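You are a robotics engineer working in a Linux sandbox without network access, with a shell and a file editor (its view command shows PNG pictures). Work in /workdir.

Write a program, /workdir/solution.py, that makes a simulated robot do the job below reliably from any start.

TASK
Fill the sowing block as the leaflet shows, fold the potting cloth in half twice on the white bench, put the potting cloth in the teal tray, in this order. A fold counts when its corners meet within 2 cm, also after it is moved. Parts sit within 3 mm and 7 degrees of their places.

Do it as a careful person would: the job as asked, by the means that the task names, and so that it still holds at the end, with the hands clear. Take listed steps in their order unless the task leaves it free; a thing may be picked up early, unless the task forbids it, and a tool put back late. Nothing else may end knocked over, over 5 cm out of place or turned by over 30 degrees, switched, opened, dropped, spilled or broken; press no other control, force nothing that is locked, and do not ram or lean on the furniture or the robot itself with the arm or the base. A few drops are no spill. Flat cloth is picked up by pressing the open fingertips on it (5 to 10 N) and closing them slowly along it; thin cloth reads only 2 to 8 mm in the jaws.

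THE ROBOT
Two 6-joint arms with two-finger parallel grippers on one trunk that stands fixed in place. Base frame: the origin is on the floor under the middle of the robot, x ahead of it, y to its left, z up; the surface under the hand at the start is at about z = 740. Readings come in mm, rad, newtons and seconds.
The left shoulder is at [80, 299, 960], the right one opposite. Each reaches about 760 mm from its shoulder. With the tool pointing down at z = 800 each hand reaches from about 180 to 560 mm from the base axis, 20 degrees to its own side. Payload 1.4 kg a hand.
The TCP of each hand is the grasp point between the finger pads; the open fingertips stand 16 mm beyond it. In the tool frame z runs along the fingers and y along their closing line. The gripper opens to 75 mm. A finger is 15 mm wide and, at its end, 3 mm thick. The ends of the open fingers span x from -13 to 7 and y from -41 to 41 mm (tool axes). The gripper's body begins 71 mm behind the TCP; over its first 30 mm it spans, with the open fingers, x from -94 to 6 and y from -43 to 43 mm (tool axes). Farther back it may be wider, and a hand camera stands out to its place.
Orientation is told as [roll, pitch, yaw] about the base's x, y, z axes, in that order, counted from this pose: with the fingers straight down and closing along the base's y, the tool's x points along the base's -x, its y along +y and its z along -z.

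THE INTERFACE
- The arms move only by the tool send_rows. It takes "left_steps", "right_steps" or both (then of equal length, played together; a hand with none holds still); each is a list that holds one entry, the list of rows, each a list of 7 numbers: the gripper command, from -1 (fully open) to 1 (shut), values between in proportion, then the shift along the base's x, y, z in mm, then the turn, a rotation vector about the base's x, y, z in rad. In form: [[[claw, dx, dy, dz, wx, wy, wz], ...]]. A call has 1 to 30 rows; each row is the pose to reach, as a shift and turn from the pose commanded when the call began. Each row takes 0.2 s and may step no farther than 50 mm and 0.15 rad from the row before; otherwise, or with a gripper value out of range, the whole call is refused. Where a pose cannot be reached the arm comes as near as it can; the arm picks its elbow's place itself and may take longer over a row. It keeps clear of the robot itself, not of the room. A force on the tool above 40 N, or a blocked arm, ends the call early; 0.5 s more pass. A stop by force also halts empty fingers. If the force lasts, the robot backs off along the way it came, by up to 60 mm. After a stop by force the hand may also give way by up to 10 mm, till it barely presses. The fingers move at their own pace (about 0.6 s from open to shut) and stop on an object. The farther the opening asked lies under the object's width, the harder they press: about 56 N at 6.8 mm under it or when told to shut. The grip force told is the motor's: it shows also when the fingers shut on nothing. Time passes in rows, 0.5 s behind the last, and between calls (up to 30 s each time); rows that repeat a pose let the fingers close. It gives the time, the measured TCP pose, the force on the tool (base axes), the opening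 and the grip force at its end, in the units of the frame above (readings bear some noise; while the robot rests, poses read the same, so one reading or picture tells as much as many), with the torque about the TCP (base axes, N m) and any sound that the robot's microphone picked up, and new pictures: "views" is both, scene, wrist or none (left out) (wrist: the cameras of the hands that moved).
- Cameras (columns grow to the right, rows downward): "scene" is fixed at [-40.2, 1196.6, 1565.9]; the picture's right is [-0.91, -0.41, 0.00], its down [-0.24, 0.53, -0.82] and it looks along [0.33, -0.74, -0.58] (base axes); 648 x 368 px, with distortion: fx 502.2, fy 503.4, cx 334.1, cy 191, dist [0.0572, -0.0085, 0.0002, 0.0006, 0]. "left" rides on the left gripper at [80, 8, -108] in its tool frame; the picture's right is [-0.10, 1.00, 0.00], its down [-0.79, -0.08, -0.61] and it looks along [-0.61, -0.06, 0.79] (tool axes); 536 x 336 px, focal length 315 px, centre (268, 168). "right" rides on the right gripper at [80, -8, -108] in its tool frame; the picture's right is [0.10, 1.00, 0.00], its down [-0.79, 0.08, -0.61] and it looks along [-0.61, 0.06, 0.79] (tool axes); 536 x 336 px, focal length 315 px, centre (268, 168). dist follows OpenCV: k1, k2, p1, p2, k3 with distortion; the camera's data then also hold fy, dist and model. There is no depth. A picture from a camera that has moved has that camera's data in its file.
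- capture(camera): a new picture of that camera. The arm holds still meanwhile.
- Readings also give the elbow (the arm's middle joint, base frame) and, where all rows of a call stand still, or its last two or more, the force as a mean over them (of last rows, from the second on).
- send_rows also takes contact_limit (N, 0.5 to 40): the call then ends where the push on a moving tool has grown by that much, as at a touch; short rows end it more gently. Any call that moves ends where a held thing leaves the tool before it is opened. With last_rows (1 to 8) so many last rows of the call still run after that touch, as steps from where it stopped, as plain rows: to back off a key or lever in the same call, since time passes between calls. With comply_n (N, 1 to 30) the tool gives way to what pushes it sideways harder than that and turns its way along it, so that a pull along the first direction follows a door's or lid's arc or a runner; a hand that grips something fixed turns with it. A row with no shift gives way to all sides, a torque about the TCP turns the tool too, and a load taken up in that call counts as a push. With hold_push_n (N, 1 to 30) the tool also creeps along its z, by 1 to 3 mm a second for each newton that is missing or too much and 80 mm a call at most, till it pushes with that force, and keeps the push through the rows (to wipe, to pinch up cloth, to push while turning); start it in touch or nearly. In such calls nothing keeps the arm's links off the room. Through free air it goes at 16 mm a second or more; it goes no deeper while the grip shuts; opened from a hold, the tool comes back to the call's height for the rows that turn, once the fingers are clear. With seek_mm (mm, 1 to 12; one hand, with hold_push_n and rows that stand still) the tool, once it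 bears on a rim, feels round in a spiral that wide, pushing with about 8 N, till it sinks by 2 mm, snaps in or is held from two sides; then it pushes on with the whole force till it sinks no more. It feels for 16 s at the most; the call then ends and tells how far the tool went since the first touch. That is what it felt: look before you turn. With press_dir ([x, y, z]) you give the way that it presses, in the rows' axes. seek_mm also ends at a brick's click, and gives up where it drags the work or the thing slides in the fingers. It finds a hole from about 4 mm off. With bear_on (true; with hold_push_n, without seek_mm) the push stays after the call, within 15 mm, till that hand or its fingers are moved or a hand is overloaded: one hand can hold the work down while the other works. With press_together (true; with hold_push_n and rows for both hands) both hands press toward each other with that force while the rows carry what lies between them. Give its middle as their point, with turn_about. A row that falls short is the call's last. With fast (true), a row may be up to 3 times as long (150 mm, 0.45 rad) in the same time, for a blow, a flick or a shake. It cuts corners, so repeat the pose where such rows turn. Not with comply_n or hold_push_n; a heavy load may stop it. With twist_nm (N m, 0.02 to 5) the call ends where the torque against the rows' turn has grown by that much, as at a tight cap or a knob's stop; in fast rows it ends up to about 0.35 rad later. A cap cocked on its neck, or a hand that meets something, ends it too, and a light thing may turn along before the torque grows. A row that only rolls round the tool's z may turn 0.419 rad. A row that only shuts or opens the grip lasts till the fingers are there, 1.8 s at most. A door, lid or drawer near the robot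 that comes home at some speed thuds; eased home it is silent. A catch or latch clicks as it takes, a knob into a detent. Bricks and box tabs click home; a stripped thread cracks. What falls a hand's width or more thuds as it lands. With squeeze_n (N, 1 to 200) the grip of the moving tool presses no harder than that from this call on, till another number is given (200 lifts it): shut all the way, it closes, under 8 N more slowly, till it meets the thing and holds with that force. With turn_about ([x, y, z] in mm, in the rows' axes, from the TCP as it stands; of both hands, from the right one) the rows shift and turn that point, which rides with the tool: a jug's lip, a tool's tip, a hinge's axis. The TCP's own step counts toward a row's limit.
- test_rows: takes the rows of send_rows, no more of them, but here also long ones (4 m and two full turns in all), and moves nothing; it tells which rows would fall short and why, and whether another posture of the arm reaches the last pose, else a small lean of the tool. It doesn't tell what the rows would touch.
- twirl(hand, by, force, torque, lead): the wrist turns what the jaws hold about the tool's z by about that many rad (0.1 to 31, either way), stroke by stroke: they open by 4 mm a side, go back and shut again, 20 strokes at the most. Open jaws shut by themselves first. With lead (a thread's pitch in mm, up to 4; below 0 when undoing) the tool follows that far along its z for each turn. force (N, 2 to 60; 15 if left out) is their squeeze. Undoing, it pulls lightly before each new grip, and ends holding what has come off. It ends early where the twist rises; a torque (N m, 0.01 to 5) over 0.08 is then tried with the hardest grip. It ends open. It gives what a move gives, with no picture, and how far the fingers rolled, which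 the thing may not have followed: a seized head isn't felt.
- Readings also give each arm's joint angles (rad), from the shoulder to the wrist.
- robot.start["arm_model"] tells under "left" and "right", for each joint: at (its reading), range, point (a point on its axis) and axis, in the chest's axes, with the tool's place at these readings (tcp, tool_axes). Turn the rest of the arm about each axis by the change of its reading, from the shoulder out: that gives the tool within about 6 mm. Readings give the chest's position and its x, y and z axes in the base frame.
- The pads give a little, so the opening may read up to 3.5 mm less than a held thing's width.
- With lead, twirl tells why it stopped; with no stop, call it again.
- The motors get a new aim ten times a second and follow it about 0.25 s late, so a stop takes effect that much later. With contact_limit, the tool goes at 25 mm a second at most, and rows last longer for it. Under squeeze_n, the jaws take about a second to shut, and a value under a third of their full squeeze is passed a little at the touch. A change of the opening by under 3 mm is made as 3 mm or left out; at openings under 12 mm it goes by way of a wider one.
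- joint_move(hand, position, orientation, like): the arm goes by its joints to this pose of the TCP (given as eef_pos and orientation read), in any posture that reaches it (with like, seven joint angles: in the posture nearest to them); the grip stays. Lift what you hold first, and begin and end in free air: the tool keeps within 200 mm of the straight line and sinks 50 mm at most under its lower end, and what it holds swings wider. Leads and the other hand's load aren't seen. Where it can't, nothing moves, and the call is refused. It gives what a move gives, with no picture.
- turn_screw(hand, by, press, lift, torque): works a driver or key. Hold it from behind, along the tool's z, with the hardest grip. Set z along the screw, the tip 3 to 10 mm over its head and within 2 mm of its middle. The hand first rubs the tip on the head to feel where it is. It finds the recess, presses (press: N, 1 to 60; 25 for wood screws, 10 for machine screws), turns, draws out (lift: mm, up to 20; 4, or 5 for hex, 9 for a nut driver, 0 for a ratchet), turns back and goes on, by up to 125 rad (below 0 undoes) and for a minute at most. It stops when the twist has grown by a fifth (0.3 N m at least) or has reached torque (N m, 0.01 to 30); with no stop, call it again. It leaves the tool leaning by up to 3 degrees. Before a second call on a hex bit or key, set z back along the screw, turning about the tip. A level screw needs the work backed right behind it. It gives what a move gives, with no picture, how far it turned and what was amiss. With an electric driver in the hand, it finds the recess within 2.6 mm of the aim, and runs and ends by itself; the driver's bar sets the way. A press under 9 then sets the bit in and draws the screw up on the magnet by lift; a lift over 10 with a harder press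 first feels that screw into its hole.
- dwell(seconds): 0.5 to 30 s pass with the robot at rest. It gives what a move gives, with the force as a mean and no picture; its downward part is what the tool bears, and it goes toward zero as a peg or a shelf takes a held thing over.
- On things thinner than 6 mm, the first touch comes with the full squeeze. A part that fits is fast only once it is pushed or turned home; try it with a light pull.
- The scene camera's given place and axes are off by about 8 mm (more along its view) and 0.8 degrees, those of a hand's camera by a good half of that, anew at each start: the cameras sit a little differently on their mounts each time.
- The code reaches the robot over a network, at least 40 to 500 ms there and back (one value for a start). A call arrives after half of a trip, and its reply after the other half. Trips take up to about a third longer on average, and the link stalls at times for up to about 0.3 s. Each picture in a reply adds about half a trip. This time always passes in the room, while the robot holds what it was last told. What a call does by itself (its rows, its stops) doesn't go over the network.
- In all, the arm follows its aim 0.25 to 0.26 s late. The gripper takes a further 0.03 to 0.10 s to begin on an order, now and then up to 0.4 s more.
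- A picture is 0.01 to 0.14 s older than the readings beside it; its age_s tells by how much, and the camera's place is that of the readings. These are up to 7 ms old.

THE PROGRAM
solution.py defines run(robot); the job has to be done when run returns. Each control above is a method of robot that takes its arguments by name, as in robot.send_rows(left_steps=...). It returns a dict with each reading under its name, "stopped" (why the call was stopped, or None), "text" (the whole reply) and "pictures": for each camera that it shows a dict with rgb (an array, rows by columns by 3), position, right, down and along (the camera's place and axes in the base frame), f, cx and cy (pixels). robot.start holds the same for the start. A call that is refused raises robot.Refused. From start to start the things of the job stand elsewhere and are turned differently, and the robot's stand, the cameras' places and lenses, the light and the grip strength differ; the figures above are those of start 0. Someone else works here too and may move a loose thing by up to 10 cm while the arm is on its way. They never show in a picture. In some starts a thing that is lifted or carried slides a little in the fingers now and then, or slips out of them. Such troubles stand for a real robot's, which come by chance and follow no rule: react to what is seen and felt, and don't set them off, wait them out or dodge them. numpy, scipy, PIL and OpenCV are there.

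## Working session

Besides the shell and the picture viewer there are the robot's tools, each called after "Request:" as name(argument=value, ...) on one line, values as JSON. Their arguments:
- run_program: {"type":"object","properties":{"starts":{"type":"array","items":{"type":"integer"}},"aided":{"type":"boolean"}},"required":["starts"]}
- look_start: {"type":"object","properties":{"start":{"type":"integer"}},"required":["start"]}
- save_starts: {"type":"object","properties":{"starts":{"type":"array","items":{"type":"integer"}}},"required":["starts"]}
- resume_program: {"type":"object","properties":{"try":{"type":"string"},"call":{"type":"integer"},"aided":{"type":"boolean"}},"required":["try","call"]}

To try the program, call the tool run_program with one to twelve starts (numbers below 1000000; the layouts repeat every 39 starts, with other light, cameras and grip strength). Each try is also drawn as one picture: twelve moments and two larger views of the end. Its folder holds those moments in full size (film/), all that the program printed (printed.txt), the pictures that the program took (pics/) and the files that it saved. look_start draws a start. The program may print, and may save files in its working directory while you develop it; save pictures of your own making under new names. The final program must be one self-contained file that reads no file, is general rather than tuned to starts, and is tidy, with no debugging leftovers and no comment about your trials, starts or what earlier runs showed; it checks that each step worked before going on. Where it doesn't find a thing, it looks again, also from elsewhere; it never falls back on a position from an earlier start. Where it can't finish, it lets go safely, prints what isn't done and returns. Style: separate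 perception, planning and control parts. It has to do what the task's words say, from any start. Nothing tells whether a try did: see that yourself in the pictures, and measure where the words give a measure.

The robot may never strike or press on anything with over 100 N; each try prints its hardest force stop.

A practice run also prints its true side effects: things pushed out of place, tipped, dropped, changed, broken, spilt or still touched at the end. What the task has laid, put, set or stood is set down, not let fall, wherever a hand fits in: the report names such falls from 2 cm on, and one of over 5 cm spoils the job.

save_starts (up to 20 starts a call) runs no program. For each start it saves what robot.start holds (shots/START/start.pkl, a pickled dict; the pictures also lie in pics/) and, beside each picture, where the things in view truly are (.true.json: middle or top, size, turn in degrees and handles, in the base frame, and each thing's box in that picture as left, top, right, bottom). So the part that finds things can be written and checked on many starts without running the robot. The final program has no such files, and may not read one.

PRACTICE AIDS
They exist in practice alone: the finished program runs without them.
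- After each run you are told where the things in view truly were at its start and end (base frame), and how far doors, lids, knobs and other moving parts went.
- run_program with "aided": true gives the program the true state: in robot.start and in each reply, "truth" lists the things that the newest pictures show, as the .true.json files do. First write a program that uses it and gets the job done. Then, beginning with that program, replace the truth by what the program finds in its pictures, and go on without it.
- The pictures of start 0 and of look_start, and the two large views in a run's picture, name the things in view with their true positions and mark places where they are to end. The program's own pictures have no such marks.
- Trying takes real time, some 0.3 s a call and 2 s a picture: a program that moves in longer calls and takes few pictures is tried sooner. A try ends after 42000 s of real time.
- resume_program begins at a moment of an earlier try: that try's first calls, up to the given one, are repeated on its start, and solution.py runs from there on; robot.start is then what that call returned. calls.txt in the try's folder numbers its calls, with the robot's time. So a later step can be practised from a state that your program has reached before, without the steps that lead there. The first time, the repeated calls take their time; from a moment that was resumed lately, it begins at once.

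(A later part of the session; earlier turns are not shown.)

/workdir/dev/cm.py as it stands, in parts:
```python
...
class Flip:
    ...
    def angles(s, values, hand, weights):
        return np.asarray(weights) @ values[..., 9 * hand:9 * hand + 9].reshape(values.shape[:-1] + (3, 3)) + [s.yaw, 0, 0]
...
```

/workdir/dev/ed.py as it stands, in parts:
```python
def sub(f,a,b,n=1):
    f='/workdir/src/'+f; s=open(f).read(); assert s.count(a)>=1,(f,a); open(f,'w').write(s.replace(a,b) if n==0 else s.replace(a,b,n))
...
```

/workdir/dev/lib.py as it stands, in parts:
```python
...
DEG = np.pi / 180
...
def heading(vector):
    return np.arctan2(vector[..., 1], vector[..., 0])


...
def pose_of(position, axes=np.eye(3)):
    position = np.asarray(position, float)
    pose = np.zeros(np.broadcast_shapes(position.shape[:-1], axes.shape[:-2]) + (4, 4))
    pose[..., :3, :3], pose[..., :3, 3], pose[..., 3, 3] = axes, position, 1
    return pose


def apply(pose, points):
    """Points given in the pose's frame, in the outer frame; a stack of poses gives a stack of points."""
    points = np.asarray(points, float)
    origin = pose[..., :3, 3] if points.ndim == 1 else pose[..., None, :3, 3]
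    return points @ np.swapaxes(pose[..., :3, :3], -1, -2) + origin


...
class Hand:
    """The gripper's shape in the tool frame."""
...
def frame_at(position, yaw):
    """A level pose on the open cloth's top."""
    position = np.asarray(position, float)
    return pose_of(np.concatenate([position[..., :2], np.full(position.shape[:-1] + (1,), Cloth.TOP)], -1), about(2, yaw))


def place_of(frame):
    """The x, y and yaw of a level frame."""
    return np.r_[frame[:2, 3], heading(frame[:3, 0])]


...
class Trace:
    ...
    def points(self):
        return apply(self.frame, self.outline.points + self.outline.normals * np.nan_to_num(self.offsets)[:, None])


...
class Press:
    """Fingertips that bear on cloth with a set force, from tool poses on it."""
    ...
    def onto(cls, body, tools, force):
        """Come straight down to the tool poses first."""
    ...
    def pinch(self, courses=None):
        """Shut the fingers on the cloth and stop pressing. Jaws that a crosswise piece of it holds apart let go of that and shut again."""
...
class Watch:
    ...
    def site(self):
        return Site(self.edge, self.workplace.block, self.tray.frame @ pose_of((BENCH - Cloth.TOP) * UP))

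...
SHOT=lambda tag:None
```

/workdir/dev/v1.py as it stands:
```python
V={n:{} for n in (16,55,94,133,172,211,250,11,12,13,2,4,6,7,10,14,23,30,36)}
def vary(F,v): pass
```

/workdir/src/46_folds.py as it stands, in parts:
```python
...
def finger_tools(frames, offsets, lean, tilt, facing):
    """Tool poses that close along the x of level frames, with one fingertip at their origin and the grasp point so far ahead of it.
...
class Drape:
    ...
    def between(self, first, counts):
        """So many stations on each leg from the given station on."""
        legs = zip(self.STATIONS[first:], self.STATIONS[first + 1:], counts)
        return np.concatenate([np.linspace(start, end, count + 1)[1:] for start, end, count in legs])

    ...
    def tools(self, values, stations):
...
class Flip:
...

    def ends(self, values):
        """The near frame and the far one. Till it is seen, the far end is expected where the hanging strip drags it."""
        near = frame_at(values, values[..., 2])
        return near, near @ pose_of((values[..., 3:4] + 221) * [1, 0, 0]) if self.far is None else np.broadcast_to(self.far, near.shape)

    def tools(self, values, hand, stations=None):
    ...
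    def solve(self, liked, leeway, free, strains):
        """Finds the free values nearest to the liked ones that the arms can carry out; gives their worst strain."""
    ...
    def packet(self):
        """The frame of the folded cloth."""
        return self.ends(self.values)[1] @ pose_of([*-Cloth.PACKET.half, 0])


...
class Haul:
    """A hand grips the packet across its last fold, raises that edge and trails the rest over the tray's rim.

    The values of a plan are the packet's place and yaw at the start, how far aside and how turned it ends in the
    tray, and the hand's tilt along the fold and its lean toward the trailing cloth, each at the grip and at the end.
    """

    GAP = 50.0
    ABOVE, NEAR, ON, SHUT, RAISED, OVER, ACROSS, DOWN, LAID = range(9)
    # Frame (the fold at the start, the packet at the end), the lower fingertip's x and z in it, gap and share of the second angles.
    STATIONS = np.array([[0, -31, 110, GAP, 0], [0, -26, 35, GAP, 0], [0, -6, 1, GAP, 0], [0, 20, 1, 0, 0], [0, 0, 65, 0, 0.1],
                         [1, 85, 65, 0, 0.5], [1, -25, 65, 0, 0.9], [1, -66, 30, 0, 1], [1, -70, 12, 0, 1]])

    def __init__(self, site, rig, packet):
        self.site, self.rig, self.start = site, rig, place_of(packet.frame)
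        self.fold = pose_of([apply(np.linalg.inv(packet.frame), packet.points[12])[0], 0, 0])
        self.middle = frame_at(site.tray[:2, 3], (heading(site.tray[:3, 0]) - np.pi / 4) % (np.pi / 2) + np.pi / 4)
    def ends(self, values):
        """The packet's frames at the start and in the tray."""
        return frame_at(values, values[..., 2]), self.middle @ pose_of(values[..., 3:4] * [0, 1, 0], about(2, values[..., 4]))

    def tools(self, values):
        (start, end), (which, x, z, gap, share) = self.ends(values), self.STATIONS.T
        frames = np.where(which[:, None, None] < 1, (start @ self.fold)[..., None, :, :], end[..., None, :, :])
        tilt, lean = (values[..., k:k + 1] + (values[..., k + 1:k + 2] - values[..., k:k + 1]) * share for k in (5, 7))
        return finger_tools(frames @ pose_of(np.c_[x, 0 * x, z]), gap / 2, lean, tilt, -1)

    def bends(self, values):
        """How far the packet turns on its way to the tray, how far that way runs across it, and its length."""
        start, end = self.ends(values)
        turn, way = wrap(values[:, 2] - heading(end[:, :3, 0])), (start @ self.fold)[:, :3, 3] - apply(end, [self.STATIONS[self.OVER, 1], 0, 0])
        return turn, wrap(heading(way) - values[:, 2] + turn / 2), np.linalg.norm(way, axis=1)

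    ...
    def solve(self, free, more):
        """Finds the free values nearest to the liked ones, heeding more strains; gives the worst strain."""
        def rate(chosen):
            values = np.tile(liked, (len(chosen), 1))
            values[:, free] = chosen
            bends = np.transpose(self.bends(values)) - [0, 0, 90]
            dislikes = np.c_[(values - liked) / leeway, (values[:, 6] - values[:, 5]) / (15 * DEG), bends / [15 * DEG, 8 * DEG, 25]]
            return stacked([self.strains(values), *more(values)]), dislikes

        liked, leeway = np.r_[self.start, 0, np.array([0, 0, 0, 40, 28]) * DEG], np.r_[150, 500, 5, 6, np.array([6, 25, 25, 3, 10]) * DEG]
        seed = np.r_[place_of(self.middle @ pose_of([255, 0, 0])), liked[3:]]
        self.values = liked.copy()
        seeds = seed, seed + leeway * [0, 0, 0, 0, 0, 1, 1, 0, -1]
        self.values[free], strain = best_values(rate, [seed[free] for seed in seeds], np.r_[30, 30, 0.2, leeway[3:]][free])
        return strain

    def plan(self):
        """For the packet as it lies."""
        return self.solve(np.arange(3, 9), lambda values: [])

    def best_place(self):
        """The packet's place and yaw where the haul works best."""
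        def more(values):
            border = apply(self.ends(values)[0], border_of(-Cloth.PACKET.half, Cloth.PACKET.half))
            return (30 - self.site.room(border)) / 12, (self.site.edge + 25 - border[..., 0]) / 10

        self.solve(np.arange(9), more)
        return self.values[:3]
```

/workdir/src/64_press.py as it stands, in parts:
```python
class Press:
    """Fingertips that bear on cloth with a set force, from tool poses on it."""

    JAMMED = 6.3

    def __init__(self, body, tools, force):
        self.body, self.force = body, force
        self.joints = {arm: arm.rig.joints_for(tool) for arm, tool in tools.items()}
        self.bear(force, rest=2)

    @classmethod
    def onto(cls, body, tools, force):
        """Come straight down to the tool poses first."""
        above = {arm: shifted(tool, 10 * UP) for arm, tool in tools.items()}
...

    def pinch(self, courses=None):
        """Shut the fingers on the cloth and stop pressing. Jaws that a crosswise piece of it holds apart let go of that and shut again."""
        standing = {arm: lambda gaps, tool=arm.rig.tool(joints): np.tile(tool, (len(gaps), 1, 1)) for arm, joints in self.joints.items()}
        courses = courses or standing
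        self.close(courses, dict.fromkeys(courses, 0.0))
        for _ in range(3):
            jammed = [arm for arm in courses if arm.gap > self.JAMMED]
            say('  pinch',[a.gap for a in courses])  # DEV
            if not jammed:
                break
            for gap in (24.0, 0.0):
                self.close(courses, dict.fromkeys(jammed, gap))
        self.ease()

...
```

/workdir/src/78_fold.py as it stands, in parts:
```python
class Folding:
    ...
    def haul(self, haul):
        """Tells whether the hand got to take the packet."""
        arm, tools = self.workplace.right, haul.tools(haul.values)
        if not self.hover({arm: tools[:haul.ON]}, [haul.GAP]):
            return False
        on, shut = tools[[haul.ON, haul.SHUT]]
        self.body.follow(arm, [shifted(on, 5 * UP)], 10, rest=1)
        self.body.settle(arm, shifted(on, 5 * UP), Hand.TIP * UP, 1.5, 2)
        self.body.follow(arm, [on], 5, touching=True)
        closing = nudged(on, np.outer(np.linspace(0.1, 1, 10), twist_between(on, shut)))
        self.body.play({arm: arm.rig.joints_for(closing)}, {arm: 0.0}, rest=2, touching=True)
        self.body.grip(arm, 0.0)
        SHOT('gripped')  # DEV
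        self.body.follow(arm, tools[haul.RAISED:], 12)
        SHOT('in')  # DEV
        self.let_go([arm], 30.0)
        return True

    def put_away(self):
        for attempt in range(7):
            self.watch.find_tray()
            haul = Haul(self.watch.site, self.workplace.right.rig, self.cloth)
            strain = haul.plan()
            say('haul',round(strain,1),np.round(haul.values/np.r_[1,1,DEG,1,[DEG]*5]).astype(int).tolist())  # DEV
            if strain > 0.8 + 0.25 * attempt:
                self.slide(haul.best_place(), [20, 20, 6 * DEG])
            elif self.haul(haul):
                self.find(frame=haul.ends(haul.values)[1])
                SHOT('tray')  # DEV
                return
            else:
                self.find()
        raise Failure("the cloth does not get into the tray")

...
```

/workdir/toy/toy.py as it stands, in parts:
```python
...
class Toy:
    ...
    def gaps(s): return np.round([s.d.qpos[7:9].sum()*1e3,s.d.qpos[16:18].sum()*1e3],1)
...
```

```bash
cd /workdir/dev; rm -rf src_060; cp -r ../src src_060; cat ed.py; cat build.sh; python3 - <<'E'
from ed import *
between('46_folds.py','    GAP = 50.0\n    ABOVE, NEAR, ON, SHUT, RAISED, OVER','    def ends(self, values):\n        """The packet\'s frames','''    GAP, BITE, DROP, FORCE = 52.0, 45.0, 5.0, 10.0
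    ABOVE, NEAR, ON, SHUT, RAISED, OVER, ACROSS, DOWN, LAID = range(9)

    def __init__(self, site, rig, packet):
        self.site, self.rig, self.start = site, rig, place_of(packet.frame)
        self.fold = pose_of([apply(np.linalg.inv(packet.frame), packet.points[12])[0], 0, 0])
        self.middle = frame_at(site.tray[:2, 3], (heading(site.tray[:3, 0]) - np.pi / 4) % (np.pi / 2) + np.pi / 4)
        # Frame (the fold at the start, the packet at the end), the inner fingertip's x and z in it, gap and share of the end's angles.
        x, z = self.BITE, self.DROP
        self.stations = np.array([[0, x, 110, self.GAP, 0], [0, x, 50, self.GAP, 0], [0, x, z, self.GAP, 0], [0, x + 2, z, 0, 0], [0, x - 20, 62, 0, 0.3],
                                  [1, 90, 62, 0, 0.6], [1, x - 45, 62, 0, 0.9], [1, x - 86, 32, 0, 1], [1, x - 90, 16, 0, 1]])

''')
between('46_folds.py','    def tools(self, values):\n        (start, end), (which, x, z, gap, share)','    def bends(self, values):','''    def tools(self, values, stations=None):
        (start, end), (which, x, z, gap, share) = self.ends(values), (self.stations if stations is None else stations).T
        frames = np.where(which[:, None, None] < 1, (start @ self.fold)[..., None, :, :], end[..., None, :, :])
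        tilt = values[..., 5:6] + (values[..., 6:7] - values[..., 5:6]) * share
        lean = values[..., 7:8] * share + (1 - share) * np.arctan(self.DROP / np.maximum(gap, 14))
        return finger_tools(frames @ pose_of(np.c_[x, 0 * x, z]), -gap / 2, lean, tilt, -1)

    def closing(self, gaps):
        """The planned tool poses on the cloth at these gaps."""
        start, end = self.stations[[self.ON, self.SHUT]]
        return self.tools(self.values, end + np.outer(np.asarray(gaps) / self.GAP, start - end))

''')
sub('46_folds.py','self.STATIONS[self.OVER, 1], 0, 0])\n        return turn','self.stations[self.OVER, 1] - self.BITE + 15, 0, 0])\n        return turn')
sub('46_folds.py','np.array([0, 0, 0, 40, 28]) * DEG], np.r_[150, 500, 5, 6, np.array([6, 25, 25, 3, 10]) * DEG]','np.array([0, 0, 0, 28]) * DEG], np.r_[150, 500, 5, 6, np.array([6, 20, 25, 10]) * DEG]')
sub('46_folds.py','[0, 0, 0, 0, 0, 1, 1, 0, -1]','[0, 0, 0, 0, 0, 1, 1, -1]')
sub('46_folds.py','self.solve(np.arange(3, 9), lambda','self.solve(np.arange(3, 8), lambda')
sub('46_folds.py','self.solve(np.arange(9), more)','self.solve(np.arange(8), more)')
between('78_fold.py','        on, shut = tools[[haul.ON, haul.SHUT]]','        SHOT(\'gripped\')','''        Press.onto(self.body, {arm: tools[haul.ON]}, haul.FORCE).pinch({arm: haul.closing})
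''')
sub('78_fold.py',"np.r_[1,1,DEG,1,[DEG]*5]","np.r_[1,1,DEG,1,[DEG]*4]")
E
grep -n "class Haul" -A32 ../src/46_folds.py
```

```text
def sub(f,a,b,n=1):
    f='/workdir/src/'+f; s=open(f).read(); assert s.count(a)>=1,(f,a); open(f,'w').write(s.replace(a,b) if n==0 else s.replace(a,b,n))
def between(f,a,b,new):
    """replace from the start of a up to (not including) b; b None = end"""
    f='/workdir/src/'+f; s=open(f).read(); i=s.index(a); j=len(s) if b is None else s.index(b,i+1); open(f,'w').write(s[:i]+new+s[j:])
#!/bin/bash
# build.sh [experiment.py] : dev build with recorder;  build.sh final : tidy build
cd /workdir
if [ "$1" = final ]; then cat src/*.py | grep -v '# DEV$' > solution.py; else
cat src/*.py dev/devhead.py > dev/lib.py
if [ -n "$1" ]; then (cd dev; cat lib.py cals.py "$@") > solution.py; else cat dev/lib.py dev/devrun.py > solution.py; fi; fi
python3 -m py_compile solution.py
354:class Haul:
355-    """A hand grips the packet across its last fold, raises that edge and trails the rest over the tray's rim.
356-
357-    The values of a plan are the packet's place and yaw at the start, how far aside and how turned it ends in the
358-    tray, and the hand's tilt along the fold and its lean toward the trailing cloth, each at the grip and at the end.
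359-    """
360-
361-    GAP, BITE, DROP, FORCE = 52.0, 45.0, 5.0, 10.0
362-    ABOVE, NEAR, ON, SHUT, RAISED, OVER, ACROSS, DOWN, LAID = range(9)
363-
364-    def __init__(self, site, rig, packet):
365-        self.site, self.rig, self.start = site, rig, place_of(packet.frame)
366-        self.fold = pose_of([apply(np.linalg.inv(packet.frame), packet.points[12])[0], 0, 0])
367-        self.middle = frame_at(site.tray[:2, 3], (heading(site.tray[:3, 0]) - np.pi / 4) % (np.pi / 2) + np.pi / 4)
368-        # Frame (the fold at the start, the packet at the end), the inner fingertip's x and z in it, gap and share of the end's angles.
369-        x, z = self.BITE, self.DROP
370-        self.stations = np.array([[0, x, 110, self.GAP, 0], [0, x, 50, self.GAP, 0], [0, x, z, self.GAP, 0], [0, x + 2, z, 0, 0], [0, x - 20, 62, 0, 0.3],
371-                                  [1, 90, 62, 0, 0.6], [1, x - 45, 62, 0, 0.9], [1, x - 86, 32, 0, 1], [1, x - 90, 16, 0, 1]])
372-
373-    def ends(self, values):
374-        """The packet's frames at the start and in the tray."""
375-        return frame_at(values, values[..., 2]), self.middle @ pose_of(values[..., 3:4] * [0, 1, 0], about(2, values[..., 4]))
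376-
377-    def tools(self, values, stations=None):
378-        (start, end), (which, x, z, gap, share) = self.ends(values), (self.stations if stations is None else stations).T
379-        frames = np.where(which[:, None, None] < 1, (start @ self.fold)[..., None, :, :], end[..., None, :, :])
380-        tilt = values[..., 5:6] + (values[..., 6:7] - values[..., 5:6]) * share
381-        lean = values[..., 7:8] * share + (1 - share) * np.arctan(self.DROP / np.maximum(gap, 14))
382-        return finger_tools(frames @ pose_of(np.c_[x, 0 * x, z]), -gap / 2, lean, tilt, -1)
383-
384-    def closing(self, gaps):
385-        """The planned tool poses on the cloth at these gaps."""
386-        start, end = self.stations[[self.ON, self.SHUT]]
```

```bash
cd /workdir/dev; python3 - <<'E'
from ed import *
sub('64_press.py','    JAMMED = 6.3\n\n','')
sub('64_press.py','def pinch(self, courses=None):\n        """Shut the fingers on the cloth and stop pressing. Jaws that a crosswise piece of it holds apart let go of that and shut again."""',
'def pinch(self, courses=None, most=6.3):\n        """Shut the fingers on the cloth and stop pressing.\n\n        Jaws that stay wider than most are held apart by a crosswise piece of it; they let go of that and shut again.\n        """')
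sub('64_press.py','arm.gap > self.JAMMED','arm.gap > most')
sub('78_fold.py','.pinch({arm: haul.closing})','.pinch({arm: haul.closing}, Hand.OPEN)')
E
cat dry.sh; sed -n 1,200p fake.py | head -80; ./build.sh cw.py v1.py
```

```text
#!/bin/bash
cd /workdir/dev; echo "$@" | tr ' ' '\n' | xargs -P 2 -I{} sh -c 'K=drape,flip,haul,slide OMP_NUM_THREADS=1 OPENBLAS_NUM_THREADS=1 python3 fake.py {} > /tmp/fk_{}.txt 2>&1'
python3 - "$@" <<'P'
import re,sys
for i in sys.argv[1:]:
    t=open(f'/tmp/fk_{i}.txt').read()
    for w,k in (('drape','D'),('flip','F')): t=re.sub(w+r' ([\d.]+) \[([^,]*),([^,]*),([^,]*),[^\]]*\]',k+r'\1(\2\3\4)',t)
    t=re.sub(r'haul (\d\d+\.\d|[3-9]\.\d) \[[^\]]*\] \|','',t); t=re.sub(r'flip inf False \||CLOSE [\d ]* (10|9) \|','',t)
    t=re.sub(r'slide (\d) ([\d.]+) \[[^\]]*\] \[[^\]]*\]',r's\1:\2',t)
    print(re.sub(r' +',' ',t.strip().replace(',',''))[-300:])
P
"""dry run of solution.py with a perfect robot and an ideal cloth"""
import sys,os,numpy as np,pickle; sys.path.insert(0,'/workdir'); from common import *
LAY=pickle.load(open('/workdir/dev/layouts.pkl','rb')); os.makedirs('/tmp/fk',exist_ok=True); os.chdir('/tmp/fk')
import solution as S
class Fake:
    Refused=ValueError
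    def __init__(s,n):
        s.start=dict(load(n)); s.T=truth(n); s.start['truth']=list(s.T.values()); s.t=0
        s.P={a:S.read_pose(s.start,a) for a in ('left','right')}; s.g={a:75. for a in s.P}; s.k={a:S.Kinematics(s.start,a) for a in s.P}; s.wr=999
    def reply(s):
        r=dict(stopped=None,text='',time_s=s.t,truth=list(s.T.values()),pictures={})
        for a,P in s.P.items(): r.update({a+'_eef_pos':P[:3,3].tolist(),a+'_orientation':Rot.from_matrix(P[:3,:3]@S.about(1,-np.pi)).as_euler('xyz').tolist(),a+'_finger_gap':max(s.g[a],2.),a+'_contact_force':[0,0,0]})
        return r
    def send_rows(s,**k):
        ways={}
        for a in s.P:
            if a+'_steps' in k:
                rows=np.array(k[a+'_steps'][0]); d=np.diff(np.r_[np.zeros((1,6)),rows[:,1:]],axis=0); R=Rot.from_rotvec(np.r_[np.zeros((1,3)),rows[:,4:]])
                assert np.linalg.norm(d[:,:3],axis=1).max()<=50.01 and (R[1:]*R[:-1].inv()).magnitude().max()<=.1501,('step',a,np.linalg.norm(d[:,:3],axis=1).max(),(R[1:]*R[:-1].inv()).magnitude().max())
                ways[a]=S.nudged(s.P[a],rows[:,1:]); s.P[a]=ways[a][-1]; s.g[a]=(1-rows[-1,0])*37.5; n=len(rows)
        d=S.room_between(*[S.arm_balls(s.k[a],s.k[a].inverse(ways.get(a,s.P[a][None]))) for a in s.P]); s.wr=min(s.wr,d.min()); d.min()<10 and print("CLOSE",S._CLOCK[0],d.argmin(),n,round(d.min()),end=" |")
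        s.t+=n*.2+.5; return s.reply()
    def dwell(s,seconds): s.t+=seconds; return s.reply()
    def test_rows(s,**k): return dict(text='fine')
    def capture(s,camera): return dict(pictures={camera:s.start['pictures'][camera]})
if __name__=='__main__':
    tr=lambda o,f:S.Trace(o,f,np.zeros(20)); um=S.Watch.unmoved
    S.Watch.find_cloth=lambda s,o,f:(s.look_over(S.apply(f,o.points),1),tr(o,f))[1]; S.Watch.find_tray=lambda s,v=():None; S.Watch.unmoved=lambda *a:True; S.Watch.far_end=lambda s,f:f
    S.say=lambda *a: print(*a,end=' |') if str(a[0]).strip().startswith(tuple(os.environ.get('K','haul,slide,STOP').split(','))) else None
    for n in map(int,sys.argv[1:]):
        l=LAY[n%39]; C=l['C']; c=C.mean(0); t=l['tray'] or [c[0],c[1]-320,-90]
        def survey(s): s.edge=max(160,l['edge']); s.tray=tr(S.Tray.OUTER,S.frame_at(t[:2],t[2]*S.DEG)); return tr(S.Cloth.OPEN,S.frame_at(c,S.heading(C[0]+C[3]-C[1]-C[2])-np.pi/2))
        S.Watch.survey=survey; S._CLOCK[:]=0,0; r=S.Recorder(Fake(n)); W=S.Workplace(r); W.block=S.pose_of([*l['block'][:2],768],S.about(2,l['block'][2]*S.DEG)); print(n,np.round(t),end=' ')
        try: S.Folding(W).run()
        except S.Failure as e: print('FAIL',e,end='')
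        print(round(S._CLOCK[1]))
```

```bash
cd /workdir/dev; echo "" > devrun.py; ./build.sh; ./dry.sh 16 11 12 13 2 23 2>&1 | cut -c1-330; ./build.sh cw.py v1.py
```

```text
16 [ 497. -458. -101.] D0.2(310 -73 1) |s1:0.1 |F0.3(320 -80 -2) |s1:0.8 |haul 0.1 [531 -201 78 2 2 10 16 26] |184
11 [ 582. -432. -78.] D0.1(308 -34 1) |s1:0.1 |F0.3(331 11 0) |s1:0.1 |haul 0.1 [535 -205 102 1 -2 24 37 21] |180
12 [ 624. -404. -89.] D0.2(321 -39 2) |s1:1.2 |F0.4(359 24 -3) |s1:0.2 |haul 0.2 [604 -167 94 2 0 23 36 24] |186
13 [ 611. -352. -95.] D7.9(317 -30 0) |s0:0.0 |D0.1(319 -29 1) |s1:1.3 |F0.3(355 33 -2) |s1:1.0 |haul 0.1 [598 -88 93 2 2 24 27 27] |212
2 [ 562. -343. -69.] D0.6(319 -30 1) |s1:1.3 |F0.3(352 39 -3) |s1:0.3 |haul 0.2 [487 -125 110 0 -3 19 30 22] |183
23 [ 640. -447. -96.] D8.1(319 -54 1) |s1:0.0 |D0.1(319 -28 1) |s1:1.3 |F0.4(361 20 -3) |s1:0.1 |haul 0.2 [602 -203 105 2 2 26 40 25] |198
```

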